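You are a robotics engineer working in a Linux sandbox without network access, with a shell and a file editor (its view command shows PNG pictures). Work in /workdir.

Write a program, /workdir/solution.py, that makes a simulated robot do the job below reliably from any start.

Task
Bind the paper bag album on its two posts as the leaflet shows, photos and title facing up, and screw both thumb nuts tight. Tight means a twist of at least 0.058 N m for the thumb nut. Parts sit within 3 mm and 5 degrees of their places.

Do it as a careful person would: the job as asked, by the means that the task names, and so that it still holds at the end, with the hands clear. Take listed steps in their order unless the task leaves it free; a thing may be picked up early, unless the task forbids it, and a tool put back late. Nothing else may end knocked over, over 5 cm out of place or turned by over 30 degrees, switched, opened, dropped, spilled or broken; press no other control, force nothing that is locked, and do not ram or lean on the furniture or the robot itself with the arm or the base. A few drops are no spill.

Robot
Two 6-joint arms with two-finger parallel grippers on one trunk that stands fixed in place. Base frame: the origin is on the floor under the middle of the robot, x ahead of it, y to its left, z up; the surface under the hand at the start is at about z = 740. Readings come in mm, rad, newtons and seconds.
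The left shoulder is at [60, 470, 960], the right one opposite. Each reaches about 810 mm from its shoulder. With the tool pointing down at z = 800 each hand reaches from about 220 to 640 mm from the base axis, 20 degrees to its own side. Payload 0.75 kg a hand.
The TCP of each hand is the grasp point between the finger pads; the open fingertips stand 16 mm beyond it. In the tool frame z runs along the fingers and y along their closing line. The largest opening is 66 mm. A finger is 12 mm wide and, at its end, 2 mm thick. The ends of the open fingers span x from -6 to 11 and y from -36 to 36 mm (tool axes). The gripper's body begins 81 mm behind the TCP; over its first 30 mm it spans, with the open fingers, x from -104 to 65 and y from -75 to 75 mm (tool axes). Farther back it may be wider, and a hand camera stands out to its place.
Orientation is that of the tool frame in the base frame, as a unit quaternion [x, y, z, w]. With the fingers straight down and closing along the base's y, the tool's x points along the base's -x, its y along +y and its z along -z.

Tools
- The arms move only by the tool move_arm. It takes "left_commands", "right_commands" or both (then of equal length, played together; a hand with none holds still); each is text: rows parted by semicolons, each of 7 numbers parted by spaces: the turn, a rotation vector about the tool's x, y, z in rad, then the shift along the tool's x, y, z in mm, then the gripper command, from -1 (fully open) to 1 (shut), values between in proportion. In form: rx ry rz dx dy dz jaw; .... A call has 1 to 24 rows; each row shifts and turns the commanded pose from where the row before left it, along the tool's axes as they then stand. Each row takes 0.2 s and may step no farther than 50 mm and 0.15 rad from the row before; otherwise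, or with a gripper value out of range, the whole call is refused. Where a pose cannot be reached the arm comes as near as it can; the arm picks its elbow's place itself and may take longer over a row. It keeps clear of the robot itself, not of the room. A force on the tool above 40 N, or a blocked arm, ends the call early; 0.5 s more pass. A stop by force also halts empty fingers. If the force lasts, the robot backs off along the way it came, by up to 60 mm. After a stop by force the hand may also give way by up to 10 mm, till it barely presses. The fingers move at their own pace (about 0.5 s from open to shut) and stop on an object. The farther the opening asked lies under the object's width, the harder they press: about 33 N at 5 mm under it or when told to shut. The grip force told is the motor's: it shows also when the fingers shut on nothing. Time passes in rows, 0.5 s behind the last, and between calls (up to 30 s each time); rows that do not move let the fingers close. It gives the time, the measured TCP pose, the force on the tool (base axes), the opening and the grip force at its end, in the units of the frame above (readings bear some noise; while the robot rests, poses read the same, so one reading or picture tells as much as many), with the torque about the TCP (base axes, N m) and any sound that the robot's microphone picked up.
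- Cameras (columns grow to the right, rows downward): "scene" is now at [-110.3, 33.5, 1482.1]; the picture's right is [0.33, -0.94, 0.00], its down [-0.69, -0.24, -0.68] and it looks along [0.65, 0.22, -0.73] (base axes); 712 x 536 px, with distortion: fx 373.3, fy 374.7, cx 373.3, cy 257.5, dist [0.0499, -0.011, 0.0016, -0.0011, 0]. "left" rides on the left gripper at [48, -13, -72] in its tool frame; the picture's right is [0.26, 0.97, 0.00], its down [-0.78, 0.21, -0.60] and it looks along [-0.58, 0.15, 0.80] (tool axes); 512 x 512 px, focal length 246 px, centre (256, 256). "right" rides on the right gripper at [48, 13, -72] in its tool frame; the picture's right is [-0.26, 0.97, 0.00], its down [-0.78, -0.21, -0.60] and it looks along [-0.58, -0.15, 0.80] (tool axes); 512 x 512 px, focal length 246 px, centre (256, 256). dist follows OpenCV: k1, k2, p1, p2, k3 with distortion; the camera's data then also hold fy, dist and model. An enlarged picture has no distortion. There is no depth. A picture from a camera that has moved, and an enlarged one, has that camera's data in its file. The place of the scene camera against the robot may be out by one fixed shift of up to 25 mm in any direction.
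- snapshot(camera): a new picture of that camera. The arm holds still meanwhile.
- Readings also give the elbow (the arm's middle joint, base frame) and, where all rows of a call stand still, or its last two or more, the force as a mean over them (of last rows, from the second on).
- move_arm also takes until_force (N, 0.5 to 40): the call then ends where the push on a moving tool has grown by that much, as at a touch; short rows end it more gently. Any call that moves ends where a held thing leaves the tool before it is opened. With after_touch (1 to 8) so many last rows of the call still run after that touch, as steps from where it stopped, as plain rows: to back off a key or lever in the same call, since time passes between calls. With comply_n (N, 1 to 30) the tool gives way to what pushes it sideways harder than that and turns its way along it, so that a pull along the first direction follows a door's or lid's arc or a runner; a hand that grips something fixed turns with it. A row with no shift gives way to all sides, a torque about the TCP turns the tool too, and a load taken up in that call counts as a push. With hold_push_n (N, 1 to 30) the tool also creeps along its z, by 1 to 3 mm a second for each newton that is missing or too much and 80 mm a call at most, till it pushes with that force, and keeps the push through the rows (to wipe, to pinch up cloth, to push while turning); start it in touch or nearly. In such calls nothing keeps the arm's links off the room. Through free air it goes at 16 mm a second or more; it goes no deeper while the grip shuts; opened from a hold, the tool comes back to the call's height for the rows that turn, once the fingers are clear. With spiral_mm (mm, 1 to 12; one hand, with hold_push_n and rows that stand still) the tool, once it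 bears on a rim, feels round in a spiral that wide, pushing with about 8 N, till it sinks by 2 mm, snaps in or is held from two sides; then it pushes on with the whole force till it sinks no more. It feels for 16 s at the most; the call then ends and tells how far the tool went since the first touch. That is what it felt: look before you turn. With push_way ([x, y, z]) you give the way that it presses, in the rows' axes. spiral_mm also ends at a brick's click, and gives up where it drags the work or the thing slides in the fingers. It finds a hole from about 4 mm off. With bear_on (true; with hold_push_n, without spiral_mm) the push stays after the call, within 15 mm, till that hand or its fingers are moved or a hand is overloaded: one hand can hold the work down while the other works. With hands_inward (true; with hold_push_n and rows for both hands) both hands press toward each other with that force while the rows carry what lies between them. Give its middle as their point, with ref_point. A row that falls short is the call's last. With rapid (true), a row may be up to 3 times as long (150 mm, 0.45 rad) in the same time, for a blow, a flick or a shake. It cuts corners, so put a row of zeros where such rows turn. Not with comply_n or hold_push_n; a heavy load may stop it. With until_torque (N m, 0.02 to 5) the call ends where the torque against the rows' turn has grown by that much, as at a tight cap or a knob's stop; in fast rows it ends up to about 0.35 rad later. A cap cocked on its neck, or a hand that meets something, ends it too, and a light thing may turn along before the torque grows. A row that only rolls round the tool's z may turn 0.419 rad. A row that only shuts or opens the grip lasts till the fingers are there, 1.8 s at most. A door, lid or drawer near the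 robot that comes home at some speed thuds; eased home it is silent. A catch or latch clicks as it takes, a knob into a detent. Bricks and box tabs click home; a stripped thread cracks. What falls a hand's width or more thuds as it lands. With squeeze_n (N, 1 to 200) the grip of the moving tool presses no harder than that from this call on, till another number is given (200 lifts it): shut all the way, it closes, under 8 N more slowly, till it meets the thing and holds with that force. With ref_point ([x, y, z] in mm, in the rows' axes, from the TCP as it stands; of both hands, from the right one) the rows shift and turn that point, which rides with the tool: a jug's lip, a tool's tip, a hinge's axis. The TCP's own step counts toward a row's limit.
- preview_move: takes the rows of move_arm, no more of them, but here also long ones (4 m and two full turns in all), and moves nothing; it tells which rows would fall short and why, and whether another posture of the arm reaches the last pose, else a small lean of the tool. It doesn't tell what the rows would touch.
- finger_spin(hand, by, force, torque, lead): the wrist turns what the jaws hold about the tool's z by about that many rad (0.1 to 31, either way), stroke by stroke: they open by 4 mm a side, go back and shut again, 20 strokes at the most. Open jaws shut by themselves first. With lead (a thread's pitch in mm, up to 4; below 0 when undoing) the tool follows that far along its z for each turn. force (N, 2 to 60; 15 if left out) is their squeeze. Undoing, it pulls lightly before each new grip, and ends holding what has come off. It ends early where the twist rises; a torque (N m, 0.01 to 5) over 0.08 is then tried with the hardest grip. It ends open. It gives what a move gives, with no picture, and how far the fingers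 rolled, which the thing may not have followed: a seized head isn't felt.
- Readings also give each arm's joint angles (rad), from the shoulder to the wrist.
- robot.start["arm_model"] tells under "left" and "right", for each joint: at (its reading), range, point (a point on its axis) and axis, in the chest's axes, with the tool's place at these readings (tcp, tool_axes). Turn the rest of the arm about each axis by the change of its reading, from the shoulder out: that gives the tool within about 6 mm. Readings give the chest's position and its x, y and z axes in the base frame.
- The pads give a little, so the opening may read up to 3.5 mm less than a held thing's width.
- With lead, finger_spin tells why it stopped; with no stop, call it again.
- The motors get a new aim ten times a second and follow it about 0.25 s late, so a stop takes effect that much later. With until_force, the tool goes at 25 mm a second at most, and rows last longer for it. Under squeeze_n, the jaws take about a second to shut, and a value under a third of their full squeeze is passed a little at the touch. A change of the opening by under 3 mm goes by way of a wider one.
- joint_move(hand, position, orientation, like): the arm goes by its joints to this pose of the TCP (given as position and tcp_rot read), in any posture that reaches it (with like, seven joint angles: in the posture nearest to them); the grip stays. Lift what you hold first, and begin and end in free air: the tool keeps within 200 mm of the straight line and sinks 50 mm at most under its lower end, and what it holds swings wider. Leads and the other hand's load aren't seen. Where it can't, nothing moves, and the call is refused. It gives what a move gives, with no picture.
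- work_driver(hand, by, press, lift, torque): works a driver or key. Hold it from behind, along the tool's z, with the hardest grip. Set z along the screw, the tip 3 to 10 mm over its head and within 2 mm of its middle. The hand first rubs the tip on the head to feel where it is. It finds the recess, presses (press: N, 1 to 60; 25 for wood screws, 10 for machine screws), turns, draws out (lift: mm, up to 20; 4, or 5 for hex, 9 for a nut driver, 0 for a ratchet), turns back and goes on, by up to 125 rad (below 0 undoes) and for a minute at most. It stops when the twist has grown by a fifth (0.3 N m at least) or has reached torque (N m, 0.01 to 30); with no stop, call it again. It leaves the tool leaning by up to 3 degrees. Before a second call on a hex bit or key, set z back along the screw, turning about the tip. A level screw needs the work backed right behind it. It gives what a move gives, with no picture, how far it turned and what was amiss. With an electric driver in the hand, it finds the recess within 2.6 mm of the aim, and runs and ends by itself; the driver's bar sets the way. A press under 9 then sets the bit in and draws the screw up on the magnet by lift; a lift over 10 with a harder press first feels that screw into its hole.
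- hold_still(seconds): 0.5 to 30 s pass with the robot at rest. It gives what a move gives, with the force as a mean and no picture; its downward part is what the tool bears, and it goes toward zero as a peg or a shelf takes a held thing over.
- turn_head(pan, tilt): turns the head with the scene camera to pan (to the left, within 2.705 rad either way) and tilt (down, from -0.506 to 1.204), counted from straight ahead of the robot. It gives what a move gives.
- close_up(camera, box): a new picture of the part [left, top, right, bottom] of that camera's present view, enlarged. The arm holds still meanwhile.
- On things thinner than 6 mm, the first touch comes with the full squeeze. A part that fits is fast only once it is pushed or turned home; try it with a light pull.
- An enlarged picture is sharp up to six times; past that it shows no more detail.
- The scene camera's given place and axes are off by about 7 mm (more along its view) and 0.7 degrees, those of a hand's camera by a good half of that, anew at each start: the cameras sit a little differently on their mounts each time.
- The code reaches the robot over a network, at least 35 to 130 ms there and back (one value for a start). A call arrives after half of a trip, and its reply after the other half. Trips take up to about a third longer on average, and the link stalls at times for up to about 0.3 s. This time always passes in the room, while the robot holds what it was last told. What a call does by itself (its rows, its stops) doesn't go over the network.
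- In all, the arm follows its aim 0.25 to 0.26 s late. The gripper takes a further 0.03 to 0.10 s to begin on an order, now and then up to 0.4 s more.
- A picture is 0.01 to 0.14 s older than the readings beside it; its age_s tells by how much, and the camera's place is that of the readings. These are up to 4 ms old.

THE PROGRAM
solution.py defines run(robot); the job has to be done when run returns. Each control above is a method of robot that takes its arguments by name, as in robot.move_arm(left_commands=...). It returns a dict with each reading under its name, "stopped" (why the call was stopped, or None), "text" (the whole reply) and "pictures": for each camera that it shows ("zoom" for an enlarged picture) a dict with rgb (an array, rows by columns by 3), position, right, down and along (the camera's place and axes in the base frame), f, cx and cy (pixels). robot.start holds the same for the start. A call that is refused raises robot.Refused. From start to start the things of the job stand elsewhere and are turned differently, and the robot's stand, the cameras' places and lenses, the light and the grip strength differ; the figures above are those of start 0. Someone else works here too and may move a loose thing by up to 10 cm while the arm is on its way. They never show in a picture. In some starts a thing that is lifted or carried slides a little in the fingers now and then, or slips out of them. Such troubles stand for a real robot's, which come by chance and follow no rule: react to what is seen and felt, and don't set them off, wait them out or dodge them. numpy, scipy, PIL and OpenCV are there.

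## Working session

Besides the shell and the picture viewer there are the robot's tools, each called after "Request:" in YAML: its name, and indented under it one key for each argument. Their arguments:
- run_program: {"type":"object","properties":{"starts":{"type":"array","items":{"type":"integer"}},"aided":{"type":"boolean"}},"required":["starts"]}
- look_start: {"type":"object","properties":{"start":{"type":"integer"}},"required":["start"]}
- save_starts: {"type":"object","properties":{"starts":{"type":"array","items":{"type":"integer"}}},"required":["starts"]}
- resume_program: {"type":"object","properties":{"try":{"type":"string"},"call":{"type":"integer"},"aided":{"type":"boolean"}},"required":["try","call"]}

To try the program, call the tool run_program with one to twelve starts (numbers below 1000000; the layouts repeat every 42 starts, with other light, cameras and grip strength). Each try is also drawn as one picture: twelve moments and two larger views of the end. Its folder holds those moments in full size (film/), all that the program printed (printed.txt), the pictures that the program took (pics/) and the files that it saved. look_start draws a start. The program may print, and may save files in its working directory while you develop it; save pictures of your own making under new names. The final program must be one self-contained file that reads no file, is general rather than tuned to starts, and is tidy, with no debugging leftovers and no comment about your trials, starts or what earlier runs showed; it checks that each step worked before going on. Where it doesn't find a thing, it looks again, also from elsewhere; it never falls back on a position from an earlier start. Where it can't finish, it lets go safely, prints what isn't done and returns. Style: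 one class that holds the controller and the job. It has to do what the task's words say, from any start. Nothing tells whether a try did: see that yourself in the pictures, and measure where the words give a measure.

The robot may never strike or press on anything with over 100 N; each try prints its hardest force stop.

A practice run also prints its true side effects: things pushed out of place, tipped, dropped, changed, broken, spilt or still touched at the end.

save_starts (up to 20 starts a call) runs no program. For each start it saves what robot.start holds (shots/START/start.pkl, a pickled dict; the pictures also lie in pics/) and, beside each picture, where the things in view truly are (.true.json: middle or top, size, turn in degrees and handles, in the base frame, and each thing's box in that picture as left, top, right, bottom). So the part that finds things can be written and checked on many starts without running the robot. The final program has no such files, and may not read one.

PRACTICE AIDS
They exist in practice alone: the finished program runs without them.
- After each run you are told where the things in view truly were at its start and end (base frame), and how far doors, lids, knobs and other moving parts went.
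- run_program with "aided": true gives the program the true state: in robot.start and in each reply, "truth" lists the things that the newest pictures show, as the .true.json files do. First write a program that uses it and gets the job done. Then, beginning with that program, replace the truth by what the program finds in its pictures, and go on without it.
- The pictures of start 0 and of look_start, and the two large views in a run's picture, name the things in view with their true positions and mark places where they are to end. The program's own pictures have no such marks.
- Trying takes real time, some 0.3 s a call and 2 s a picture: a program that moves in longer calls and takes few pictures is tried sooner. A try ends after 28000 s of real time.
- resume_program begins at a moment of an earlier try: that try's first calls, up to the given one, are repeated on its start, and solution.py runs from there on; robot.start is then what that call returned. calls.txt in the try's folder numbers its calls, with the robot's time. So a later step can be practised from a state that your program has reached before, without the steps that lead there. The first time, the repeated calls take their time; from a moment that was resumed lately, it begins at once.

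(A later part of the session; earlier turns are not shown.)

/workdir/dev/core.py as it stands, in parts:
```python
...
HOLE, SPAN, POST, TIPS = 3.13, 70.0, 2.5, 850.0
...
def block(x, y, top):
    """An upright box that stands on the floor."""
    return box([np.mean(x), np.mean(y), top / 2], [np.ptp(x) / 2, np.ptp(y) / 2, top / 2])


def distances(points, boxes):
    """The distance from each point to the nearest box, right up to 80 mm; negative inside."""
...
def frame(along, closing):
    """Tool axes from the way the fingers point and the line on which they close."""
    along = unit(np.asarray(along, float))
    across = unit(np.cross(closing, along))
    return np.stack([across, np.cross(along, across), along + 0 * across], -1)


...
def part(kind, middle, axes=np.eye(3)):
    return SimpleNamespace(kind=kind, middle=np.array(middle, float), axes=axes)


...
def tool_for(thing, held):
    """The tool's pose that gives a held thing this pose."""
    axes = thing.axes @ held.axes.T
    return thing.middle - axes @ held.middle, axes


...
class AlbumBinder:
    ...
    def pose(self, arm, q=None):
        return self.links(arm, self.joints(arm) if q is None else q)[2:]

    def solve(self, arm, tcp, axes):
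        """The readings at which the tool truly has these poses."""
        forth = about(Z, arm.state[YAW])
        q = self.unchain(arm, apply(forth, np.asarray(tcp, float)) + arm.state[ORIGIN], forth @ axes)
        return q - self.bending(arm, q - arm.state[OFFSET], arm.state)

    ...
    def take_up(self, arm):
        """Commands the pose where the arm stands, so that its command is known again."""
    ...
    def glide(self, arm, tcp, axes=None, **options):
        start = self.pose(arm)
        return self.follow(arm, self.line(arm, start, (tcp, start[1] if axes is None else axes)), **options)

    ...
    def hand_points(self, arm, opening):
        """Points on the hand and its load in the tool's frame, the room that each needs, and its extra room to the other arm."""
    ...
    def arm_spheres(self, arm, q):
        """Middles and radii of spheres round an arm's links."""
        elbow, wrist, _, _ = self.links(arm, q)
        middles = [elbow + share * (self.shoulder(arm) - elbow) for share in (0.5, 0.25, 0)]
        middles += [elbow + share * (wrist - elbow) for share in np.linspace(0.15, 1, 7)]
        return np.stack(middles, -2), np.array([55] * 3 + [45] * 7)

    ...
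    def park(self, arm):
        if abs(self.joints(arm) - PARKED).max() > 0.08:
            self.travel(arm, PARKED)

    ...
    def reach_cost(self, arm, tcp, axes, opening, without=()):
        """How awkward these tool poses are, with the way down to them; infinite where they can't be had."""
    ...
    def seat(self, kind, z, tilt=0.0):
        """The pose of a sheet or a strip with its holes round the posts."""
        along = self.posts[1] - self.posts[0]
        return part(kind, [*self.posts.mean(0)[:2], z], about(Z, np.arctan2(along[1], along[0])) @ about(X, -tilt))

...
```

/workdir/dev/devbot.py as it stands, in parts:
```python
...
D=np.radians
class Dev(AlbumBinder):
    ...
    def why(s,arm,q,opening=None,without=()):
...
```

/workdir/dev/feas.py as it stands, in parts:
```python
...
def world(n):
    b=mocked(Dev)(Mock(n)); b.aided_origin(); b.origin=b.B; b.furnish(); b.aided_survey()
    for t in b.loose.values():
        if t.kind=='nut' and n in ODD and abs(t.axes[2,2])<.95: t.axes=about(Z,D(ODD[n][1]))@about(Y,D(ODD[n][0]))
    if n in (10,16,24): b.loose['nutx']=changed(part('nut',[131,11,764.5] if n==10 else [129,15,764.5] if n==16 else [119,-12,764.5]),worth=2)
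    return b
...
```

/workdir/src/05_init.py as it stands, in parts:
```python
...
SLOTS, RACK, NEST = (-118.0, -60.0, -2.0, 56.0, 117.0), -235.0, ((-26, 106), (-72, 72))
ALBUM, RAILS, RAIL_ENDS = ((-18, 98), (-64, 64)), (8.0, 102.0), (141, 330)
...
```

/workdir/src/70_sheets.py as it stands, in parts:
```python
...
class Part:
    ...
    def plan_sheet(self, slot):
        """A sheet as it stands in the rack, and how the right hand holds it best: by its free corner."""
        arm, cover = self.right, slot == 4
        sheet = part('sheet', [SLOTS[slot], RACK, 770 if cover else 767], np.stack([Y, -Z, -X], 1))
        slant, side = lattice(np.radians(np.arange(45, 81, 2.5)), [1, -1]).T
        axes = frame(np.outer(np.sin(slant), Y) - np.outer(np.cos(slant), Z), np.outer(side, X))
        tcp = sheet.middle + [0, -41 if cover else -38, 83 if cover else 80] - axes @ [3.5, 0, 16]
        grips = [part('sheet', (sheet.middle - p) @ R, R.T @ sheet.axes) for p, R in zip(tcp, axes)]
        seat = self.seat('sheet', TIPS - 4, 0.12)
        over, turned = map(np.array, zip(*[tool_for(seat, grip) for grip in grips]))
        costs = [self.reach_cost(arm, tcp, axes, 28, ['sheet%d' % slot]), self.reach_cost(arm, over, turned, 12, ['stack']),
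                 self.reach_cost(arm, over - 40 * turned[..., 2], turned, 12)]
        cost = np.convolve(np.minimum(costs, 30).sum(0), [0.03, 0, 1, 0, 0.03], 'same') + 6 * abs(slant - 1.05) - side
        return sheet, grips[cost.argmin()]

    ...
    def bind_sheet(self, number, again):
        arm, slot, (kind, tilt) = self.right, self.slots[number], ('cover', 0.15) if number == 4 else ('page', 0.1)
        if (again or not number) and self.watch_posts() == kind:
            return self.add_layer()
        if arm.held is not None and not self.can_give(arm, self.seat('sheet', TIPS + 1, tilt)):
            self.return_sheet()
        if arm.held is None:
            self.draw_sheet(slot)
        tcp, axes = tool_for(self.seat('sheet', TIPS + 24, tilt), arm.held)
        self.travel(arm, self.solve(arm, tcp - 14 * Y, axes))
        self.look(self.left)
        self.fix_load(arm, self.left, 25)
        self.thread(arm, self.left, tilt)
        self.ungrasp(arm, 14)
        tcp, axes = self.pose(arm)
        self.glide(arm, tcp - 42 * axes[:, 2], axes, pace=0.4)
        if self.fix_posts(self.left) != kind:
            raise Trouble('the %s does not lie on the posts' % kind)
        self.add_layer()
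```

```bash
cd /workdir; cat src/10_arm.py src/60_hold.py
```

```text
class Part:
    # ------------------------------------------------------------------ the arms

    def new_arm(self, name):
        start = self.robot.start
        arm = SimpleNamespace(
            name=name, side=-1.0 if name == 'left' else 1.0,
            shoulder=np.array(start['arm_model'][name]['point'][1]) + np.round(start['chest position']),
            state=np.zeros(26), usual=np.zeros(26), doubt=np.eye(26), misfit=0.0, looks=[], tips=None,
            aim=None, calls=0, trim=np.zeros((2, 6)), jaw=-1.0, held=None, gripped=0.0, best_score=0.0)
        arm.state[SAG] = arm.usual[SAG] = [0.002, 0.002, 0.001, 0.001]
        _, _, tcp, axes = self.chain(arm, self.joints(arm))
        view = self.view_of(start['pictures'][name])
        arm.camera = changed(view, p=(view.p - tcp) @ axes, R=axes.T @ view.R, mat_tint=np.zeros(2))
        return arm

    def call(self, control, **arguments):
        reply = getattr(self.robot, control)(**arguments)
        if 'left_position' in reply:
            self.now = reply
        return reply

    @staticmethod
    def chain(arm, q):
        """Elbow, wrist, TCP and tool axes of the ideal arm, in the base frame."""
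        q = np.asarray(q)
        waist = about(Z, arm.side * q[..., 0])
        elbow = arm.shoulder + waist @ about(Y, q[..., 1]) @ UPPER_ARM
        fore = waist @ about(Y, q[..., 1] + q[..., 2])
        wrist = elbow + FOREARM * fore[..., 2]
        axes = fore @ about(Z, arm.side * q[..., 3]) @ about(Y, q[..., 4]) @ about(Z, arm.side * q[..., 5])
        return elbow, wrist, wrist + HAND * axes[..., 2], axes

    @staticmethod
    def unchain(arm, tcp, axes):
        """Joint angles of the ideal arm for poses in the base frame; out of reach it is stretched."""
        wrist = tcp - HAND * axes[..., 2] - arm.shoulder
        upper, crook = norm(UPPER_ARM), np.arctan2(UPPER_ARM[0], UPPER_ARM[2])
        heading = np.arctan2(wrist[..., 1], wrist[..., 0])
        bend = np.arccos(np.clip((norm(wrist) ** 2 - upper ** 2 - FOREARM ** 2) / (2 * upper * FOREARM), -1, 1))
        lean = (np.arctan2(norm(wrist[..., :2]), wrist[..., 2])
                - np.arctan2(FOREARM * np.sin(bend), upper + FOREARM * np.cos(bend)))
        rest = about(Y, -lean - bend) @ about(Z, -heading) @ axes
        return np.stack([arm.side * heading, lean - crook, bend + crook,
                         arm.side * np.arctan2(rest[..., 1, 2], rest[..., 0, 2]),
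                         np.arccos(np.clip(rest[..., 2, 2], -1, 1)),
                         arm.side * np.arctan2(rest[..., 2, 1], -rest[..., 2, 0])], -1)

    @staticmethod
    def weights(arm, q):
        """How hard gravity turns the shoulder, the elbow and the first two wrist joints; about 1 at most."""
        fore = q[..., 1] + q[..., 2]
        pitch = np.sin(fore) * np.cos(q[..., 4]) * np.cos(q[..., 3]) + np.cos(fore) * np.sin(q[..., 4])
        hand = np.sin(fore) * np.cos(q[..., 4]) + np.cos(fore) * np.sin(q[..., 4]) * np.cos(q[..., 3])
        elbow = 0.8 * np.sin(fore) + 0.2 * hand
        return np.stack([0.6 * np.sin(q[..., 1] + 0.2) + 0.4 * elbow, elbow,
                         -np.sin(fore) * np.sin(q[..., 4]) * np.sin(q[..., 3]), pitch], -1)

    def joints(self, arm):
        """The joint readings, refined by the finer reading of the TCP's place."""
        q = np.array(self.now[arm.name + '_joint angles'])[[0, 1, 3, 4, 5, 6]]
        tcp = self.chain(arm, q + np.vstack([np.zeros(6), 1e-5 * np.eye(6)]))[2]
        slope = (tcp[1:] - tcp[0]).T / 1e-5
        miss = self.now[arm.name + '_position'] - tcp[0]
        return q + slope.T @ np.linalg.solve(slope @ slope.T + 300.0 ** 2 * np.eye(3), miss)

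    def bending(self, arm, q, state):
        """What the true joint angles have beyond those that are read."""
        extra = state[..., OFFSET] + state[..., NEARBY] + 0 * q
        extra[..., 1:5] += state[..., SAG] * self.weights(arm, q)
        return extra

    def links(self, arm, q, state=None):
        """The true elbow, wrist, TCP and tool axes at these readings, in the board's frame."""
        state = arm.state if state is None else state
        *points, axes = self.chain(arm, q + self.bending(arm, q, state))
        back = about(Z, -state[..., YAW])
        return [apply(back, point - state[..., ORIGIN]) for point in points] + [back @ axes]

    def pose(self, arm, q=None):
        return self.links(arm, self.joints(arm) if q is None else q)[2:]

    def solve(self, arm, tcp, axes):
        """The readings at which the tool truly has these poses."""
        forth = about(Z, arm.state[YAW])
        q = self.unchain(arm, apply(forth, np.asarray(tcp, float)) + arm.state[ORIGIN], forth @ axes)
        return q - self.bending(arm, q - arm.state[OFFSET], arm.state)

    def lag(self, arm, q, way):
        """How far each joint comes to rest from its command, by the way it last moved; 0 for one at ease."""
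        weight = np.r_[0.0, self.weights(arm, q), 0.0]
        sag = np.array([0, 28, 9, 8, 5, 0]) * weight + [0, 6, 0, 0, 0, 0]
        band = np.array([3.1, 7, 7, 2, 4.3, 3.3]) + np.array([0, 18, 2, 2, 0, 0]) * abs(weight)
        return (sag - way * band) / 1000 + arm.trim.mean(0) + way * (arm.trim[0] - arm.trim[1]) / 2

    def take_up(self, arm):
        """Commands the pose where the arm stands, so that its command is known again."""
        q = self.joints(arm)
        arm.aim, arm.calls = q - self.lag(arm, q, 0), 0
        _, _, tcp, axes = self.chain(arm, arm.aim)
        try:
            self.call('joint_move', hand=arm.name, position=tcp.tolist(),
                      orientation=Rotation.from_matrix(axes).as_quat().tolist(), like=np.insert(arm.aim, 2, 0).tolist())
        except self.robot.Refused:
            arm.aim = q

    def send(self, arm, aims, jaws=None, **options):
        """Plays joint commands as rows of the tool; tells whether all of them were played."""
        jaws = [arm.jaw] * len(aims) if jaws is None else jaws
        rows, last = [], arm.aim
        for aim, jaw in zip(aims, jaws):
            _, _, ends, axes = self.chain(arm, np.array([last, aim]))
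            count = int(max(norm(ends[1] - ends[0]) / 47, norm(turn_of(axes[0].T @ axes[1])) / 0.14)) + 1
            steps = np.linspace(last, aim, count + 1)
            _, _, tcp, axes = self.chain(arm, steps)
            for i in range(count):
                row = [*turn_of(axes[i].T @ axes[i + 1]), *((tcp[i + 1] - tcp[i]) @ axes[i]), jaw]
                rows.append((' '.join('%.6f' % value for value in row), steps[i + 1], jaw))
            last = aim
        for first in range(0, len(rows), 24):
            some = rows[first:first + 24]
            reply = self.call('move_arm', **{arm.name + '_commands': ';'.join(row[0] for row in some)}, **options)
            (_, arm.aim, arm.jaw), arm.calls = some[-1], arm.calls + 1
            short = reply['stopped'] or 'out of reach' in reply['text']
            if short:
                self.take_up(arm)
            if arm.held is not None and self.width(arm) < 0.4 * arm.gripped:
                arm.held = None
                raise Trouble('a part slipped out of the %s hand' % arm.name)
            if short:
                return False
        return True

    def follow(self, arm, path, pace=1.0, jaw=None, learn=True, **options):
        """Moves along finely spaced joint readings, leading each joint by its lag."""
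        path = np.vstack([self.joints(arm), path])
        _, _, tcp, axes = self.chain(arm, path)
        cost = np.max([norm(np.diff(tcp, axis=0)) / 35, abs(np.diff(path, axis=0)).max(1) / 0.14,
                       norm(turn_of(axes[:-1].transpose(0, 2, 1) @ axes[1:])) / 0.11], 0)
        cost = np.r_[0, np.cumsum(cost + 1e-9)] / pace
        count = int(cost[-1]) + 1
        shares = np.r_[0.4, np.ones(count - 1), 0.4] if count > 1 else np.ones(1)
        marks = np.cumsum(shares) / shares.sum() * cost[-1]
        points = np.stack([np.interp(marks, cost, joint) for joint in path.T], 1)
        aims, last, way = [], path[0], np.zeros(6)
        for point in points:
            moves = abs(point - last) > 4e-4
            way, last = np.where(moves, np.sign(point - last), way), np.where(moves, point, last)
            aims.append(point - self.lag(arm, point, way))
        done = self.send(arm, aims, None if jaw is None else [jaw] * len(aims), **options)
        if done and learn:
            miss = np.clip(self.joints(arm) - points[-1], -0.015, 0.015) * abs(way)
            arm.trim[(way < 0).astype(int), np.arange(6)] += np.array([0.2, 0.3, 0.15, 0.1, 0.1, 0.1]) * miss
            arm.trim = np.clip(arm.trim, -0.02, 0.02)
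        return done

    def line(self, arm, start, end, count=24):
        """Joint readings along the straight way between two poses."""
        share = np.linspace(0, 1, count + 1)[1:, None]
        axes = start[1] @ turn(share * turn_of(start[1].T @ end[1]))
        return self.solve(arm, start[0] + share * (np.asarray(end[0]) - start[0]), axes)

    def glide(self, arm, tcp, axes=None, **options):
        start = self.pose(arm)
        return self.follow(arm, self.line(arm, start, (tcp, start[1] if axes is None else axes)), **options)

    def slopes(self, arm, point):
        """The joints, a point that rides with the tool, the tool's axes, and how both follow each joint."""
        q = self.joints(arm)
        places, frames = self.pose(arm, q + np.vstack([np.zeros(6), 1e-5 * np.eye(6)]))
        places = places + frames @ point
        return q, places[0], frames[0], np.hstack([places[1:] - places[0], turn_of(frames[1:] @ frames[0].T)]).T / 1e-5

    def settle(self, arm, goal, axes, point, within=0.7, above=(-1.0, 1.0), slant=(0.025, 0.025, 0.012), tries=6):
        """Brings a point that rides with the tool to where the shoulder alone would lower it onto a goal.

        It ends between the given heights above the goal; what is left of the error sideways is given back.
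        """
        for attempt in range(tries + 1):
            q, place, now, slope = self.slopes(arm, point)
            fall, height = slope[:3, 1] / slope[2, 1], place[2] - goal[2]
            aside, skew = goal + height * fall - place, turn_of(axes @ now.T)
            square, level = (abs(skew) < slant).all(), above[0] < height < above[1]
            if norm(aside) < within and square and level or attempt == tries:
                return norm(aside)
            if square:
                step = np.r_[np.linalg.solve(slope[:3, :3], aside), np.zeros(3)]
            else:
                step = np.linalg.solve(slope, np.r_[aside, skew])
            landing = height + slope[2] @ step - slope[2, 1] * step[1]
            step[1] = 0 if above[0] < landing < above[1] else (np.mean(above) - landing) / slope[2, 1]
            step[[0, 2]] *= norm(slope[:2, [0, 2]].T) * abs(step[[0, 2]]) > 0.55 * within
            self.follow(arm, [q + step])

    def sink(self, arm, point, depth, rows=3, **options):
        """Lowers the tool by the shoulder alone, which leaves the other joints where they stick."""
        q, _, _, slope = self.slopes(arm, point)
        step = -depth / slope[2, 1] * np.eye(6)[1]
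        return self.send(arm, np.linspace(q, q + step, rows + 1)[1:] - self.lag(arm, q, np.sign(step)), **options)

    def set_jaws(self, arm, width, rows=3, **options):
        self.send(arm, [arm.aim] * rows, [1 - 2 * width / OPENING] * rows, **options)
        return self.now[arm.name + '_grip_width']
PAD = np.array([3.5, 0.0, 12.0])
# How far a held part may be from where it is thought to be: along its own axes, then about them.
SLACK = {'sheet': np.array([3, 3, 0.8, 0.025, 0.025, 0.1]), 'strip': np.array([4, 0.5, 0.8, 0.04, 0.07, 0.02])}
#FUNC
def tool_for(thing, held):
    """The tool's pose that gives a held thing this pose."""
    axes = thing.axes @ held.axes.T
    return thing.middle - axes @ held.middle, axes


def corners(kind):
    """Points on a part's outline, in its own frame."""
    if kind == 'sheet':
        return lattice(np.linspace(-58, 58, 7), np.linspace(-115, 11, 7), [-3, 3])
    return lattice(np.linspace(-55, 55, 8), [-8, 8], [-2]) if kind == 'strip' else lattice([-7, 7], [-7, 7], [-6, 6])
class Part:
    # ------------------------------------------------------------ held things

    def carried(self, arm):
        """The pose of what the hand holds."""
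        tcp, axes = self.pose(arm)
        return part(arm.held.kind, tcp + axes @ arm.held.middle, axes @ arm.held.axes)

    def attach(self, arm, thing):
        """Notes that the hand holds a thing that has this pose now."""
        tcp, axes = self.pose(arm)
        arm.held = part(thing.kind, (thing.middle - tcp) @ axes, axes.T @ thing.axes)

    def width(self, arm):
        return self.now[arm.name + '_grip_width']

    def grasp(self, arm, force):
        """Shuts the fingers and gives the width of what they hold."""
        arm.gripped = self.set_jaws(arm, 0, 1, squeeze_n=force)
        return arm.gripped

    def ungrasp(self, arm, width):
        arm.held = None
        self.set_jaws(arm, width, 1)

    def fix_load(self, arm, eye, reach=8):
        """Finds how the held sheet or strip lies in the fingers, by the camera of the given arm."""
        thing, (tcp, axes) = self.carried(arm), self.pose(arm)
        pivot, tries, found = tcp + axes @ PAD, [(reach, 1, 0), (22, 3, 0)], []
        if thing.kind == 'sheet':
            tries[1:] = [(45, 3, swing) for swing in (0, 0.4, -0.4, 0.8, -0.8)]
        for reach, slack, swing in tries:
            swung = about(thing.axes[:, 2], swing)
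            guess = part(thing.kind, pivot + swung @ (thing.middle - pivot), swung @ thing.axes)
            found.append(self.see_holes(self.zoom(eye, holes(guess), reach + 5), guess, pivot, SLACK[thing.kind] * slack, reach))
            if found[-1][1] > 0.42:
                break
        seen, fit = max(found, key=lambda each: each[1])
        if fit < 0.33:
            raise Trouble('the holes of the held %s were not seen' % thing.kind)
        self.attach(arm, seen)

    def can_give(self, arm, goal):
        """Whether the hand, as it holds its load, has room to bring it to a pose on the posts."""
        posture = self.solve(arm, *tool_for(goal, arm.held))
        return self.clearance(arm, posture, without=('post0', 'post1', 'stack'))[0] > -8

    def seat(self, kind, z, tilt=0.0):
        """The pose of a sheet or a strip with its holes round the posts."""
        along = self.posts[1] - self.posts[0]
        return part(kind, [*self.posts.mean(0)[:2], z], about(Z, np.arctan2(along[1], along[0])) @ about(X, -tilt))

    def align(self, arm, goal, **limits):
        return self.settle(arm, goal.middle, goal.axes @ arm.held.axes.T, arm.held.middle, **limits)

    def lower(self, arm, z):
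        """Lowers the held part's middle to a height by the shoulder."""
        return self.sink(arm, arm.held.middle, self.carried(arm).middle[2] - z)
```

```bash
cd /workdir; python3 - <<'E'
import sys; sys.path.insert(0,'dev')
p='src/70_sheets.py'; s=open(p).read()
s=s.replace("self.reach_cost(arm, over - 40 * turned[..., 2], turned, 12)]","self.reach_cost(arm, over + OFF_CORNER, turned, 12, ['stand'])]")
s=s.replace("self.glide(arm, tcp - 42 * axes[:, 2], axes, pace=0.4)\n        if self.fix_posts","self.glide(arm, tcp + OFF_CORNER, axes, pace=0.4)\n        if self.fix_posts")
s=s.replace("#FUNC\nclass Part:","# The way of the fingers off the corner of a sheet that hangs on the posts.\nOFF_CORNER = np.array([-27.0, -32.0, 3.0])\n#FUNC\nclass Part:",1)
open(p,'w').write(s)
E
python3 dev/build.py; cat > /tmp/t36.py <<'E'
import sys,pickle; sys.path.insert(0,'/workdir/dev')
from feas import *
seen=set()
for n in range(42):
    b=world(n)
    if tuple(b.B) in seen: continue
    seen.add(tuple(b.B)); b.loose={}
    for a in b.arms: b.take_up(a); b.park(a)
    out=[]
    for k,slot in enumerate((3,0,2,1,4)):
        sheet,grip=b.plan_sheet(slot); tcp,axes=tool_for(sheet,grip); arm=b.right
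        over,turned=tool_for(b.seat('sheet',TIPS-5,.15 if slot==4 else .1),grip)
        w=b.why(arm,b.solve(arm,over+OFF_CORNER,turned),14); m=min(w,key=w.get)
        out.append('%2.0f%s %s%.0f'%(np.degrees(np.arccos(-axes[2,2])),'+-'[int(axes[0,1]<0)],m[:3]+m[-1],w[m]))
        if k==0: z=turned[:,2]
        del b.things['sheet%d'%slot]; b.top+=8; b.things['stack']=block(*ALBUM,b.top+3)
    print(n,b.B[:2],' | '.join(out),z.round(2),flush=True)
E
python3 /tmp/t36.py
```

```text
0 [465. 180.] 55+ she18 | 55+ she18 | 55+ she18 | 55+ she18 | 48+ stak13 [ 0.82  0.57 -0.06]
2 [415. 130.] 70+ stad-16 | 70+ stad-16 | 70+ stad-16 | 70+ stad-16 | 60- stad3 [ 0.94  0.34 -0.03]
4 [465. -20.] 63+ she014 | 63+ she014 | 63+ she120 | 63+ stak14 | 63+ stak13 [ 0.89  0.46 -0.05]
5 [515. -20.] 65+ she013 | 65+ she013 | 65+ boad21 | 65+ stak14 | 63+ stak13 [ 0.91  0.42 -0.04]
6 [515.  30.] 60+ she116 | 60+ she116 | 60+ she116 | 60+ stak14 | 60+ stak13 [ 0.87  0.5  -0.05]
7 [465. 130.] 55+ she18 | 55+ she18 | 55+ she18 | 55+ she18 | 58+ stak13 [ 0.82  0.57 -0.06]
8 [465.  80.] 60+ she116 | 60+ she116 | 60+ she116 | 60+ stak14 | 60+ stak13 [ 0.87  0.5  -0.05]
13 [465.  30.] 60+ she116 | 60+ she116 | 60+ she116 | 60+ stak14 | 60+ stak13 [ 0.87  0.5  -0.05]
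14 [465. -70.] 65+ she013 | 65+ she013 | 65+ boad21 | 65+ stak14 | 65+ stak13 [ 0.91  0.42 -0.04]
17 [415. -70.] 70+ stad-16 | 70+ stad-16 | 70+ stad-16 | 70+ stad-16 | 63- stad0 [ 0.94  0.34 -0.03]
21 [515.  80.] 60+ she116 | 60+ she116 | 60+ she116 | 60+ stak14 | 60+ stak13 [ 0.87  0.5  -0.05]
37 [415.  80.] 70+ stad-16 | 70+ stad-16 | 70+ stad-16 | 70+ stad-16 | 60- stad3 [ 0.94  0.34 -0.03]
40 [515. -70.] 70+ she016 | 70+ she016 | 70+ boad20 | 70+ stak15 | 68+ stak14 [ 0.94  0.34 -0.03]
```

```bash
cd /workdir; cat > /tmp/t37.py <<'E'
import sys,pickle; sys.path.insert(0,'/workdir/dev')
from feas import *
b=world(2); b.loose={}; b.say=lambda *a:0
for a in b.arms: b.take_up(a); b.park(a)
arm=b.right; slot=3
def st(over,turned):
    q=b.solve(arm,over,turned); hand,room,_=b.hand_points(arm,14); tcp,axes=b.pose(arm,q); P=tcp+hand@axes.T
    m,r=b.arm_spheres(arm,q); w=b.why(arm,q,14)
    return 'br %.0f hand %.0f wr %.0f s0 %s s1 %s'%(distances(P[hand[:,0]<-60],b.things['stand']).min(),distances(P,b.things['stand']).min(),distances(m,b.things['stand']).min(),w.get('sheet0'),w.get('sheet1'))
for deep in (None,(23,21)):
    for sl in (50,55,60,65,70):
        sheet = part('sheet', [SLOTS[slot], RACK, 767], np.stack([Y, -Z, -X], 1)); slant=D(sl)
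        axes=frame(np.sin(slant)*Y-np.cos(slant)*Z,X); tcp=sheet.middle+[0,-42,100] if not deep else sheet.middle + [0, deep[0]-61, 101-deep[1]] - axes@[3.5,0,16]
        grip=part('sheet',(sheet.middle-tcp)@axes,axes.T@sheet.axes); over,turned=tool_for(b.seat('sheet',TIPS-5,.1),grip)
        print(deep,sl,'|',st(over,turned),'|',st(over-42*turned[:,2],turned),'|',st(over+OFF_CORNER,turned),'|',st(over+[-15,-35,3],turned))
E
python3 /tmp/t37.py; grep -l "robot's body" runs/0[3-4]*/out.txt runs/0[3-4]*/calls.txt 2>/dev/null | head -20
```

```text
None 50 | br 52 hand 52 wr 88 s0 -12.9 s1 21.5 | br 20 hand 20 wr 61 s0 -6.1 s1 -8.5 | br 25 hand 25 wr 66 s0 -10.8 s1 -9.3 | br 37 hand 37 wr 76 s0 -11.0 s1 -9.6
None 55 | br 52 hand 52 wr 78 s0 0.7 s1 17.8 | br 18 hand 18 wr 50 s0 6.9 s1 1.4 | br 25 hand 25 wr 56 s0 -2.4 s1 -8.0 | br 37 hand 37 wr 66 s0 -8.6 s1 -11.6
None 60 | br 54 hand 50 wr 69 s0 15.6 s1 19.1 | br 18 hand 14 wr 41 s0 18.5 s1 11.9 | br 27 hand 23 wr 48 s0 8.0 s1 -2.0 | br 39 hand 35 wr 57 s0 -1.4 s1 -9.4
None 65 | br 57 hand 44 wr 61 s0 None s1 23.9 | br 19 hand 6 wr 34 s0 11.9 s1 21.6 | br 30 hand 17 wr 41 s0 17.0 s1 3.7 | br 42 hand 29 wr 50 s0 9.8 s1 -2.6
None 70 | br 62 hand 39 wr 54 s0 None s1 None | br 22 hand 0 wr 29 s0 15.4 s1 None | br 35 hand 12 wr 36 s0 10.4 s1 11.2 | br 47 hand 24 wr 44 s0 21.7 s1 3.6
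(23, 21) 50 | br 41 hand 41 wr 78 s0 0.1 s1 None | br 9 hand 9 wr 52 s0 7.2 s1 6.4 | br 14 hand 14 wr 56 s0 0.0 s1 -0.8 | br 26 hand 26 wr 66 s0 -6.0 s1 -9.8
(23, 21) 55 | br 41 hand 41 wr 67 s0 16.6 s1 None | br 7 hand 7 wr 42 s0 20.3 s1 18.9 | br 14 hand 14 wr 47 s0 13.2 s1 8.1 | br 26 hand 26 wr 56 s0 3.7 s1 -1.2
(23, 21) 60 | br 42 hand 38 wr 58 s0 None s1 None | br 6 hand 3 wr 34 s0 16.5 s1 None | br 15 hand 12 wr 39 s0 17.1 s1 16.2 | br 27 hand 23 wr 47 s0 16.6 s1 7.9
(23, 21) 65 | br 45 hand 32 wr 50 s0 None s1 None | br 7 hand 1 wr 29 s0 22.6 s1 None | br 18 hand 5 wr 33 s0 12.7 s1 23.8 | br 30 hand 17 wr 40 s0 20.8 s1 16.5
(23, 21) 70 | br 50 hand 27 wr 43 s0 None s1 None | br 10 hand -2 wr 26 s0 None s1 None | br 23 hand -0 wr 29 s0 15.5 s1 None | br 35 hand 12 wr 34 s0 17.8 s1 23.8
```

```bash
cd /workdir; sed -i "s/over + OFF_CORNER, turned, 12, \['stand'\])/over + OFF_CORNER, turned, 12)/; s/OFF_CORNER = np.array(\[-27.0, -32.0, 3.0\])/OFF_CORNER = np.array([-19.0, -34.0, 3.5])/" src/70_sheets.py; python3 dev/build.py; python3 /tmp/t36.py; cat dev/front.py; cat src/90_job.py
```

```text
0 [465. 180.] 55+ she12 | 55+ she12 | 55+ she12 | 55+ she12 | 48+ stak11 [ 0.82  0.57 -0.06]
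2 [415. 130.] 60+ stad-0 | 60+ stad-0 | 60+ stad-0 | 60+ stad-0 | 60- stad8 [ 0.87  0.5  -0.05]
4 [465. -20.] 63+ she115 | 63+ she115 | 63+ she115 | 63+ stak13 | 63+ stak10 [ 0.89  0.46 -0.05]
5 [515. -20.] 65+ she018 | 65+ she018 | 65+ she119 | 65+ stak13 | 65+ stak10 [ 0.91  0.42 -0.04]
6 [515.  30.] 63+ she115 | 63+ she115 | 63+ she115 | 63+ stak13 | 60+ stak10 [ 0.89  0.46 -0.05]
7 [465. 130.] 58+ she16 | 58+ she16 | 58+ she16 | 58+ she16 | 58+ stak10 [ 0.84  0.53 -0.05]
8 [465.  80.] 60+ she111 | 60+ she111 | 60+ she111 | 60+ she111 | 60+ stak10 [ 0.87  0.5  -0.05]
13 [465.  30.] 60+ she111 | 60+ she111 | 60+ she111 | 60+ she111 | 60+ stak10 [ 0.87  0.5  -0.05]
14 [465. -70.] 65+ she018 | 65+ she018 | 65+ she119 | 65+ stak13 | 65+ stak10 [ 0.91  0.42 -0.04]
17 [415. -70.] 60+ stad-0 | 60+ stad-0 | 60+ stad-0 | 60+ stad-0 | 60- stad8 [ 0.87  0.5  -0.05]
21 [515.  80.] 60+ she111 | 60+ she111 | 60+ she111 | 60+ she111 | 60+ stak10 [ 0.87  0.5  -0.05]
37 [415.  80.] 60+ stad-0 | 60+ stad-0 | 60+ stad-0 | 60+ stad-0 | 60- stad8 [ 0.87  0.5  -0.05]
40 [515. -70.] 70+ she016 | 70+ she016 | 70+ stak19 | 70+ stak13 | 68+ stak10 [ 0.94  0.34 -0.03]
import sys; sys.path.insert(0,'/workdir/dev')
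from devbot import *
class Front(Dev):
    def screw_nut(s,index,turns):
        s.plan_stroke(np.r_[s.posts[index,:2],GRIPPED],['post%d'%index,'stack']); return True
    def nut_height(s,i):
        h=super().nut_height(i); return h if h is None or h>STARTED+2.5 else SEATED
def run(robot):
    b=Front(robot); b.work(); b.scene_zoom([40,0,830],110); b.dump(); b.check('end')
#FUNC
class Part:
    # ----------------------------------------------------------------- the job

    def prepare(self, again):
        """Finds the board and what lies on it, and learns how the arms stand to it."""
        if self.slots is None:
            self.things = {'table': block((200, 900), (-900, 900), 890)}
            for arm in self.arms:
                arm.state[ORIGIN] = 0
                self.take_up(arm)
            for arm in self.arms:
                self.park(arm)
            self.take_bearings([0.0])
            self.furnish()
            self.slots = self.order_of_slots()
        self.survey()
        for arm in (self.right, self.left):
            self.park(self.other(arm))
            self.calibrate(arm)

    def draw_back(self):
        """Lifts the hands into free air, lays aside a strip or a nut that they hold, and parks them."""
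        for arm in self.arms:
            if arm.jaw > 0.9 and (arm.held is None or self.on_thread(arm)):
                self.ungrasp(arm, 27)
            tcp, _ = self.pose(arm)
            if tcp[2] < 890 or arm.held is not None and arm.held.kind == 'sheet':
                self.glide(arm, tcp + np.clip(900 - tcp[2], 45, 60) * Z, pace=0.3, learn=False)
        for arm in sorted(self.arms, key=lambda arm: arm.held is not None):
            if arm.held is not None and arm.held.kind != 'sheet':
                self.put_aside(arm)
            self.park(arm)

    def achieve(self, step, *arguments):
        """Does a step; after a mishap it draws back, and the step looks how far it has got and goes on."""
        for again in range(5):
            try:
                if again:
                    self.draw_back()
                return step(*arguments, again)
            except Exception:
                if again == 4:
                    raise

    def let_go(self):
        """Leaves both hands empty and clear of the work."""
        self.draw_back()
        if self.right.held is not None:
            self.return_sheet()
            self.park(self.right)

    def work(self):
        steps = [('finding the parts', self.prepare), ('finding the nuts', self.free_nuts)]
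        for i, colour in enumerate(PAGES):
            steps += [('the %s page' % colour, self.bind_sheet, i), ('spacer strip %d' % (i + 1), self.bind_strip, 4 - i)]
        steps += [('the front cover', self.bind_sheet, 4), ('the far nut', self.fasten, 1), ('the near nut', self.fasten, 0)]
        try:
            while steps:
                self.achieve(*steps[0][1:])
                del steps[0]
        except Exception as trouble:
            print('Not done: %s (%s).' % (', '.join(step[0] for step in steps), trouble))
        try:
            self.let_go()
        except Exception as trouble:
            print('The hands could not be brought clear (%s).' % trouble)
#TAIL
def run(robot):
    AlbumBinder(robot).work()
```

```bash
cd /workdir; cat src/75_loose.py src/78_board.py src/80_nuts.py
```

```text
# Between which readings of the opening a thing is held well.
WIDTHS = {'strip': (12, 17.3), 'nut': (15.8, 23)}
#FUNC
class Part:
    # ----------------------------------------------------------- loose things

    def choose(self, names, goal, direct=True):
        """The plan for the one of these loose things that is easiest to bring to a goal, if need be by a tight way."""
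        for halts, self.caution, dearest in ((0, 1.0, 10), (2, 1.0, 1e3), (2, 0.2, 1e3), (2, -0.6, 1e3))[not direct:]:
            plans = [self.plan_carry(name, goal, halts, direct) for name in names]
            self.caution, plan = 1.0, min(plans, key=lambda plan: plan.cost, default=None)
            if plan is not None and plan.cost < dearest:
                return plan
        return None

    def approach(self, plan):
        """Brings the open hand over a loose thing and looks whether it still lies there; after two misses it feels instead."""
        arm, strip = plan.arm, plan.taken.kind == 'strip'
        self.park(self.other(arm))
        self.set_jaws(arm, plan.opening, 1)
        tcp, axes = tool_for(plan.taken, plan.wide)
        self.travel(arm, self.solve(arm, tcp + 35 * Z, axes))
        self.look(arm)
        view = self.zoom(arm, self.outline_of(self.eye(arm), plan.taken)[:, 0], 12)
        seen, fit, share = self.see_loose(view, plan.taken, 5 if strip else 3, 0.06 * strip, [plan.name])
        if share < 0.3:
            return True
        if fit > 0.28:
            plan.taken = seen
        if fit > 0.58 or len(self.misses) > 2:
            return True
        if strip:
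            return fit > 0.45 and self.is_white(view, seen)
        return fit > 0.28 and (norm(at_height(view, self.brass(view), seen.middle[2]) - seen.middle) < 10).any()

    def take(self, plan):
        """Grips a loose thing and lifts it; tells whether it is held."""
        arm, thing, point = plan.arm, plan.taken, plan.wide.middle
        tcp, axes = tool_for(thing, plan.wide)

        def height():
            return self.slopes(arm, point)[1][2] - thing.middle[2]

        self.glide(arm, tcp + 16 * Z, axes, pace=0.4)
        if height() < 28:
            self.settle(arm, thing.middle + 16 * Z, axes, point, 1.5, (-4, 4), tries=2)
            self.glide(arm, tcp + 2 * Z, axes, pace=0.2)
        if height() < 12:
            self.settle(arm, thing.middle, axes, point, 1.5, (0, 6), (0.04, 0.04, 0.03), tries=2)
            self.sink(arm, point, height() + (thing.kind == 'strip'))
        width, (least, most) = self.grasp(arm, 14) if height() < 8 else 0, WIDTHS[thing.kind]
        if not least < width < most:
            if width > 10 and plan.skew:
                self.drag(plan)
            self.release(arm, plan.opening)
            return False
        self.attach(arm, thing)
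        middle = plan.shut.middle + (arm.held.middle - point) * [1, 0, 1]
        arm.held = part(thing.kind, middle, arm.held.axes @ plan.wide.axes.T @ plan.shut.axes)
        self.glide(arm, tcp + (35 if tcp[2] < 800 else max(880 - tcp[2], 25)) * Z, axes, pace=0.4)
        return True

    def drag(self, plan):
        """Slides a thing that is held too poorly to be lifted a little way, to where it can be gripped better."""
        arm, (tcp, axes), thing = plan.arm, self.pose(plan.arm), plan.taken
        shifts = about(Z, np.arange(12) * np.pi / 6) @ (40 * X)
        self.attach(arm, thing)
        ways = [self.line(arm, (tcp + 4 * Z, axes), (tcp + 4 * Z + shift, axes), 6) for shift in shifts]
        room = np.minimum([self.clearance(arm, way, 20, [plan.name]).min() for way in ways], 2)
        arm.held, grips = None, self.grips(thing.kind, False)
        costs = [(self.ways_to_hold(changed(thing, middle=thing.middle + shift), grips, [plan.name])[0] + grips.awkward).min()
                 if free > room.max() - 3 else np.inf for shift, free in zip(shifts, room)]
        if np.isfinite(min(costs)):
            self.glide(arm, tcp + shifts[np.argmin(costs)], pace=0.15, learn=False)

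    def release(self, arm, width):
        """Opens the fingers and lifts them clear."""
        self.ungrasp(arm, width)
        tcp, _ = self.pose(arm)
        self.glide(arm, tcp + (35 if tcp[2] < 800 else max(890 - tcp[2], 25)) * Z, pace=0.5)

    def put_down(self, arm, place):
        tcp, axes = tool_for(place, arm.held)
        self.travel(arm, self.solve(arm, tcp + 35 * Z, axes))
        self.look(arm)
        self.glide(arm, tcp + 3 * Z, axes, pace=0.3)
        self.lower(arm, place.middle[2] - 0.5)
        self.release(arm, 26)

    def put_aside(self, arm):
        """Lays the held strip or nut on the free mat, wherever that is handiest."""
        grip = SimpleNamespace(middle=arm.held.middle[None], axes=arm.held.axes[None], opening=np.array([26.0]))
        found, side, held, arm.held = [], int(arm is self.right), arm.held, None
        for place in self.resting_places(changed(held, axes=DOWN @ held.axes)):
            cost, axes = self.ways_to_hold(changed(place, middle=place.middle + 2 * Z), grip, [])
            found.append((cost[side, 0], changed(place, axes=axes[side, 0])))
        arm.held, (cost, place) = held, min(found, key=lambda each: each[0])
        if not np.isfinite(cost):
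            raise Trouble('there is no place to put a %s down' % held.kind)
        self.put_down(arm, place)

    def carry(self, plan):
        """Takes a loose thing and, if the plan is only a first leg, puts it down again; tells whether it is held."""
        self.misses.append(tool_for(plan.taken, plan.wide)[1])
        try:
            taken = self.approach(plan) and self.take(plan)
        finally:
            del self.loose[plan.name]
        if taken:
            self.misses.clear()
        if taken and not plan.final:
            self.put_down(plan.arm, plan.placed)
        return plan.arm.held is not None

    def fetch(self, goal, needed):
        """Takes a strip or a nut in a grip that suits the goal; gives the arm and the pose to give the thing there."""
        for attempt in range(8):
            if attempt or len(self.known(goal.kind)) < needed:
                self.search(goal.kind, needed)
            names = self.known(goal.kind)
            plan = self.choose([name for name in names if self.loose[name].middle[2] > 800] or names, goal)
            if (plan is None or len(self.misses) > 2) and self.draw_board(names if plan is None else [plan.name]):
                continue
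            if plan is None:
                raise Trouble('no loose %s was found within reach' % goal.kind)
            if self.carry(plan):
                return plan.arm, plan.placed
        raise Trouble('no %s could be taken' % goal.kind)

    def free_nuts(self, again):
        """Moves to the open mat any nut that the grown album would put out of reach."""
        goal = part('nut', [*self.posts[1, :2], STARTED])
        for _ in range(9):
            self.search('nut', 2)
            stack, self.things['stack'] = self.things['stack'], block(*ALBUM, 846)
            hemmed = [name for name in self.known('nut')
                      if self.loose[name].middle[0] > NEST[0][1] and self.plan_carry(name, goal, 2).cost > 14]
            self.things['stack'] = stack
            plan = self.choose(hemmed, goal, direct=False)
            if (plan is None or len(self.misses) > 2) and self.draw_board(hemmed):
                continue
            if plan is None:
                return
            self.carry(plan)

    def bind_strip(self, needed, again):
        if again and self.watch_posts() == 'strip':
            return self.add_layer()
        arm, placed = self.fetch(self.seat('strip', TIPS - 4), needed)
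        if placed.axes[0, 0] < 0:
            arm.held.axes = arm.held.axes @ about(Z, np.pi)
        self.travel(arm, self.solve(arm, *tool_for(self.seat('strip', TIPS + 16), arm.held)))
        self.look(arm)
        self.thread(arm, arm, 0)
        self.glide(arm, *tool_for(self.seat('strip', min(self.top + 8, TIPS - 6)), arm.held), pace=0.25, learn=False)
        self.release(arm, 24)
        if arm is self.right:
            self.park(arm)
        if self.watch_posts() != 'strip':
            raise Trouble('a strip does not lie on the posts')
        self.add_layer()
# How far an end of the board is drawn toward the robot; its middle then moves about half as far.
DRAW = 70.0
#FUNC
class Part:
    # --------------------------------------------------------------- the board

    def take_bearings(self, yaws):
        """Finds the board, which is turned by about one of these angles, and has the arms start afresh from it."""
        self.origin, yaw = self.find_board(yaws)
        for arm in self.arms:
            arm.usual[ORIGIN], arm.usual[YAW] = self.origin, yaw
            arm.state, arm.doubt, arm.misfit, arm.looks, arm.tips = arm.usual.copy(), np.eye(26), 0.0, [], None
        return yaw

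    def plan_draw(self, arm):
        """The tool's pose on the rail or the empty holder by which an arm can draw its end of the board."""
        handles = ({'rail%d' % i: [x, np.mean(RAIL_ENDS), MAT + 3] for i, x in enumerate(RAILS)} if arm is self.left
                   else {'slot%d' % i: [x, RACK, MAT + 6] for i, x in enumerate(SLOTS)})
        along, tilt, side = lattice([-45, -20, 0, 20, 45], np.radians([-30, -15, 0, 15, 30]), [1, -1]).T
        axes, found = frame(np.outer(np.sin(tilt), Y) - np.outer(np.cos(tilt), Z), np.outer(side, X)), []
        for name, spot in handles.items():
            tcp = spot + np.outer(along, Y) - axes @ [3.5, 0, 16]
            awkward = 2 * abs(tilt) + abs(along) / 20 + abs(spot[0]) / 200
            found += zip(self.reach_cost(arm, tcp, axes, 40, [name]) + awkward, tcp, axes)
        cost, tcp, axes = min(found, key=lambda each: each[0])
        if not np.isfinite(cost):
            raise Trouble('the board cannot be gripped')
        return tcp, axes

    def draw_board(self, names):
        """Draws that end of the board a little nearer at which one of these things lies out of reach; only once."""
        far = [self.loose[name].middle for name in names if (self.loose[name].middle > [60, -400, MAT]).all()]
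        if self.board_drawn or not far:
            return False
        arm = min(self.arms, key=lambda arm: norm(far[0] - self.shoulder(arm)))
        tcp, axes = self.plan_draw(arm)
        self.park(self.other(arm))
        self.set_jaws(arm, 40, 1)
        self.travel(arm, self.solve(arm, tcp + 35 * Z, axes))
        self.look(arm)
        self.glide(arm, tcp - 3 * Z, axes, pace=0.3, learn=False)
        if not 4 < self.grasp(arm, 200) < 26:
            raise Trouble('the board was not gripped')
        self.board_drawn, self.misses, before = True, [], self.origin
        self.glide(arm, tcp - DRAW * X - 9 * Z, axes, pace=0.12, learn=False)
        self.glide(arm, *self.pose(arm), learn=False)
        self.release(arm, 40)
        self.park(arm)
        yaw = self.take_bearings(-arm.side * np.array([0.15, 0.1, 0.2, 0.05, 0.25, 0.0]))
        for name, thing in self.things.items():
            if name.startswith(('stand', 'leaflet')):
                self.things[name] = box((thing[:3] + before - self.origin) @ about(Z, yaw), thing[3:6], -yaw)
        self.prepare(False)
        return True
# The height of a nut's middle when it rests on a post's tip, when it has sunk to the thread, and when it is tight.
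PERCHED, STARTED, SEATED, LEAD = TIPS + 6.5, TIPS + 2.8, TIPS - 2.3, 0.8
# While it is turned: the pads' height, how much lower they are told to go to touch the cover and to press it,
# and the step of a stroke.
GRIPPED, TOUCH, PRESS, STEP = TIPS - 0.5, 4.0, 11.0, np.pi / 36
#FUNC
class Part:
    # --------------------------------------------------------------- the nuts

    def fix_post(self, view, index):
        tip = self.posts[index]
        pixels, fit = self.sightings(view, self.post_outline(view, tip, TIPS - self.top), tip, 3.5, 1)
        if fit.sum() < 0.25:
            raise Trouble('a post was not seen')
        self.posts[index] = at_height(view, pixels[0], TIPS)

    def fix_nut(self, arm, view):
        """Finds where the held nut is, by the hand's own camera."""
        nut, coarse = self.carried(arm), shrunk(view, 2)
        pixels, fit = self.sightings(coarse, self.outline_of(coarse, nut), nut.middle, 6, 1)
        if fit.sum() < 0.2:
            raise Trouble('the held nut was not seen')
        self.attach(arm, changed(nut, middle=at_height(coarse, pixels[0], nut.middle[2])))

    def set_nut(self, arm, index, axes):
        """Lowers the held nut onto a post, till it rests on the thread; once there, it is not lifted again."""
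        back = -17 * unit((axes @ arm.held.axes.T)[:, 0] * [1, 1, 0])

        def over(z, aside=0):
            return part('nut', np.r_[self.posts[index, :2], z] + aside, axes)

        self.travel(arm, self.solve(arm, *tool_for(over(PERCHED + 14, back), arm.held)))
        for attempt in range(5):
            self.look(arm)
            self.align(arm, over(PERCHED, back), within=2.5, above=(4, 10), tries=2)
            view = self.zoom(arm, [self.posts[index], self.carried(arm).middle], 15)
            self.fix_post(view, index)
            self.fix_nut(arm, view)
            if self.bore(view, changed(self.carried(arm), axes=DOWN @ axes)) > 0.3:
                raise Trouble('the held nut is upside down')
            self.align(arm, over(PERCHED), within=0.6, above=(3.5, 9), tries=8)
            self.lower(arm, STARTED - 0.5)
            for slide in range(4):
                self.lower(arm, STARTED - 1.5)
                self.fix_nut(arm, self.zoom(arm, [self.carried(arm).middle], 15))
                miss = self.carried(arm).middle - over(STARTED).middle
                if norm(miss[:2]) < 1.3 and miss[2] < 2.2 or norm(miss[:2]) > 3.5 or slide == 3:
                    break
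                self.glide(arm, self.pose(arm)[0] - miss * [1, 1, 0] - Z, pace=0.1, learn=False)
            if norm(miss[:2]) < 3.5:
                if miss[2] > 2.2:
                    self.stir(arm, -miss * [1, 1, 0])
                return self.release(arm, 28)
            self.glide(arm, self.pose(arm)[0] + 12 * Z, pace=0.2, learn=False)
        raise Trouble('a nut did not go onto its post')

    def stir(self, arm, shift):
        """Moves the held nut round a small circle, pressing lightly, so that it sinks if it is perched on the post's tip."""
        tcp, axes = self.pose(arm)
        circle = np.vstack([about(Z, np.linspace(0, 8, 30)) @ (1.8 * X), np.zeros(3)])
        self.follow(arm, self.solve(arm, tcp + shift + circle - 2.5 * Z, axes + np.zeros((31, 1, 1))), 0.03, learn=False)

    def on_thread(self, arm):
        """Whether the hand's load is a nut that may have caught on a post."""
        miss = self.carried(arm).middle - self.posts
        return arm.held.kind == 'nut' and norm(miss[:, :2]).min() < 3.5 and miss[0, 2] < 6

    def plan_stroke(self, middle, without):
        """The arm, and the tool's axes along the handiest stroke that turns a nut down."""
        found = []
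        for tilt in np.radians([20, -20, 28, -28, -32, 36, -36, -40, 44, -44, -51]):
            axes = about(Z, -STEP * np.arange(108)) @ about(X, np.pi) @ about(Y, tilt)
            tcp = middle - axes @ PAD
            for arm in self.arms:
                cost = self.reach_cost(arm, tcp, axes, 28, without)
                cost[1:][abs(np.diff(self.solve(arm, tcp, axes), axis=0)).max(1) > 0.25] = np.inf
                for length in (9, 13, 18):
                    worst = np.lib.stride_tricks.sliding_window_view(cost, length + 1).max(1)
                    first = worst.argmin()
                    found.append((np.log(length) - 1.2 * abs(tilt) - 0.12 * worst[first], arm, axes[first:first + length + 1]))
        worth, arm, axes = max(found, key=lambda each: each[0])
        if not np.isfinite(worth):
            raise Trouble('a nut cannot be turned from anywhere')
        return arm, axes

    def turn_nut(self, arm, middle, axes, hard):
        """One stroke and the way back, with the fingertips on the cover.

        It tells whether the nut stood still, which shows as its ribs pry the fingers open.
        """
        def postures(depth, some):
            return self.solve(arm, middle - np.outer(depth, Z) - some @ PAD, some)

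        widths, depth = [self.grasp(arm, 10)], PRESS + 3 * hard
        if widths[0] > 19.5:
            widths = [self.grasp(arm, 18)]
        if not 14 < widths[0] < 20:
            raise Trouble('a nut is not on its post')
        if hard:
            self.follow(arm, postures(depth, axes[:1]), learn=False)
            widths = [self.set_jaws(arm, 0, 3, squeeze_n=200)]
        for some in np.array_split(axes[1:], 3 if hard else 1):
            self.follow(arm, postures(depth, some), 0.5 if hard else 0.9, learn=False)
            widths.append(self.width(arm))
        self.set_jaws(arm, 27, 1)
        back = axes[np.r_[len(axes) - 1:-1:-1, 0, 0]]
        self.follow(arm, postures(np.r_[np.zeros(len(axes)), TOUCH / 2, TOUCH], back), 1.15, learn=False)
        return np.ptp(widths) > 0.55

    def screw_nut(self, index, turns):
        """Runs a nut down its post with a light grip, then turns it with the hardest; tells whether it came fast."""
        middle = np.r_[self.posts[index, :2], GRIPPED]
        arm, axes = self.plan_stroke(middle, ['post%d' % index, 'stack'])
        self.park(self.other(arm))
        self.set_jaws(arm, 27, 1)
        tcp = middle - axes[0] @ PAD
        self.travel(arm, self.solve(arm, tcp + 32 * Z, axes[0]))
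        self.look(arm)
        self.glide(arm, tcp + 18 * Z, axes[0], pace=0.4)
        self.settle(arm, tcp + 18 * Z, axes[0], np.zeros(3), 1.5, (-3, 3), tries=3)
        self.glide(arm, tcp - TOUCH * Z, axes[0], pace=0.2, learn=False)
        light, still, lead = round(turns * 2 * np.pi / STEP / (len(axes) - 1)), 0, np.zeros(3)
        for count in range(light + 24):
            lead = np.clip(lead + 0.4 * (middle - self.slopes(arm, PAD)[1]) * [1, 1, 0], -8, 8)
            if count < light:
                self.turn_nut(arm, middle + lead, axes, False)
            else:
                still = still + 1 if self.turn_nut(arm, middle + lead, axes[:10], True) else 0
            if still == 3:
                break
        self.release(arm, 27)
        self.take_up(arm)
        return still == 3

    def nut_height(self, index):
        """The height of the nut on a post, as a slanting look shows it; None if there is no nut."""
        nut = part('nut', [*self.posts[index, :2], SEATED + 2])
        arm, _ = self.look_at([nut.middle + 7 * Z], 150, ['post0', 'post1'], unit(Z + 0.9 * Y))
        if arm is None:
            raise Trouble('a post cannot be looked at')
        view = shrunk(self.zoom(arm, [nut.middle], 25), 2)
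        pixels, fit = self.sightings(view, self.outline_of(view, nut), nut.middle, 6, 1)
        if fit.sum() < 0.3:
            return None
        way = rays(view, pixels[0])
        middle = view.p + way * ((nut.middle - view.p)[:2] @ way[:2]) / (way[:2] @ way[:2])
        return middle[2] if norm((middle - nut.middle)[:2]) < 3 else None

    def fasten(self, index, again):
        """Puts a nut on a post and screws it tight."""
        height = self.nut_height(index) if again else None
        if height is None:
            arm, placed = self.fetch(part('nut', [*self.posts[index, :2], STARTED]), 1 + index)
            self.set_nut(arm, index, placed.axes)
            height = STARTED
        self.things['post%d' % index] = box([*self.posts[index, :2], TIPS], [9, 9, 10])
        firm = self.screw_nut(index, (height - SEATED) / LEAD + 0.6)
        height = self.nut_height(index)
        if not firm or height is None or height > SEATED + 2.5:
            raise Trouble('a nut did not come tight')
```

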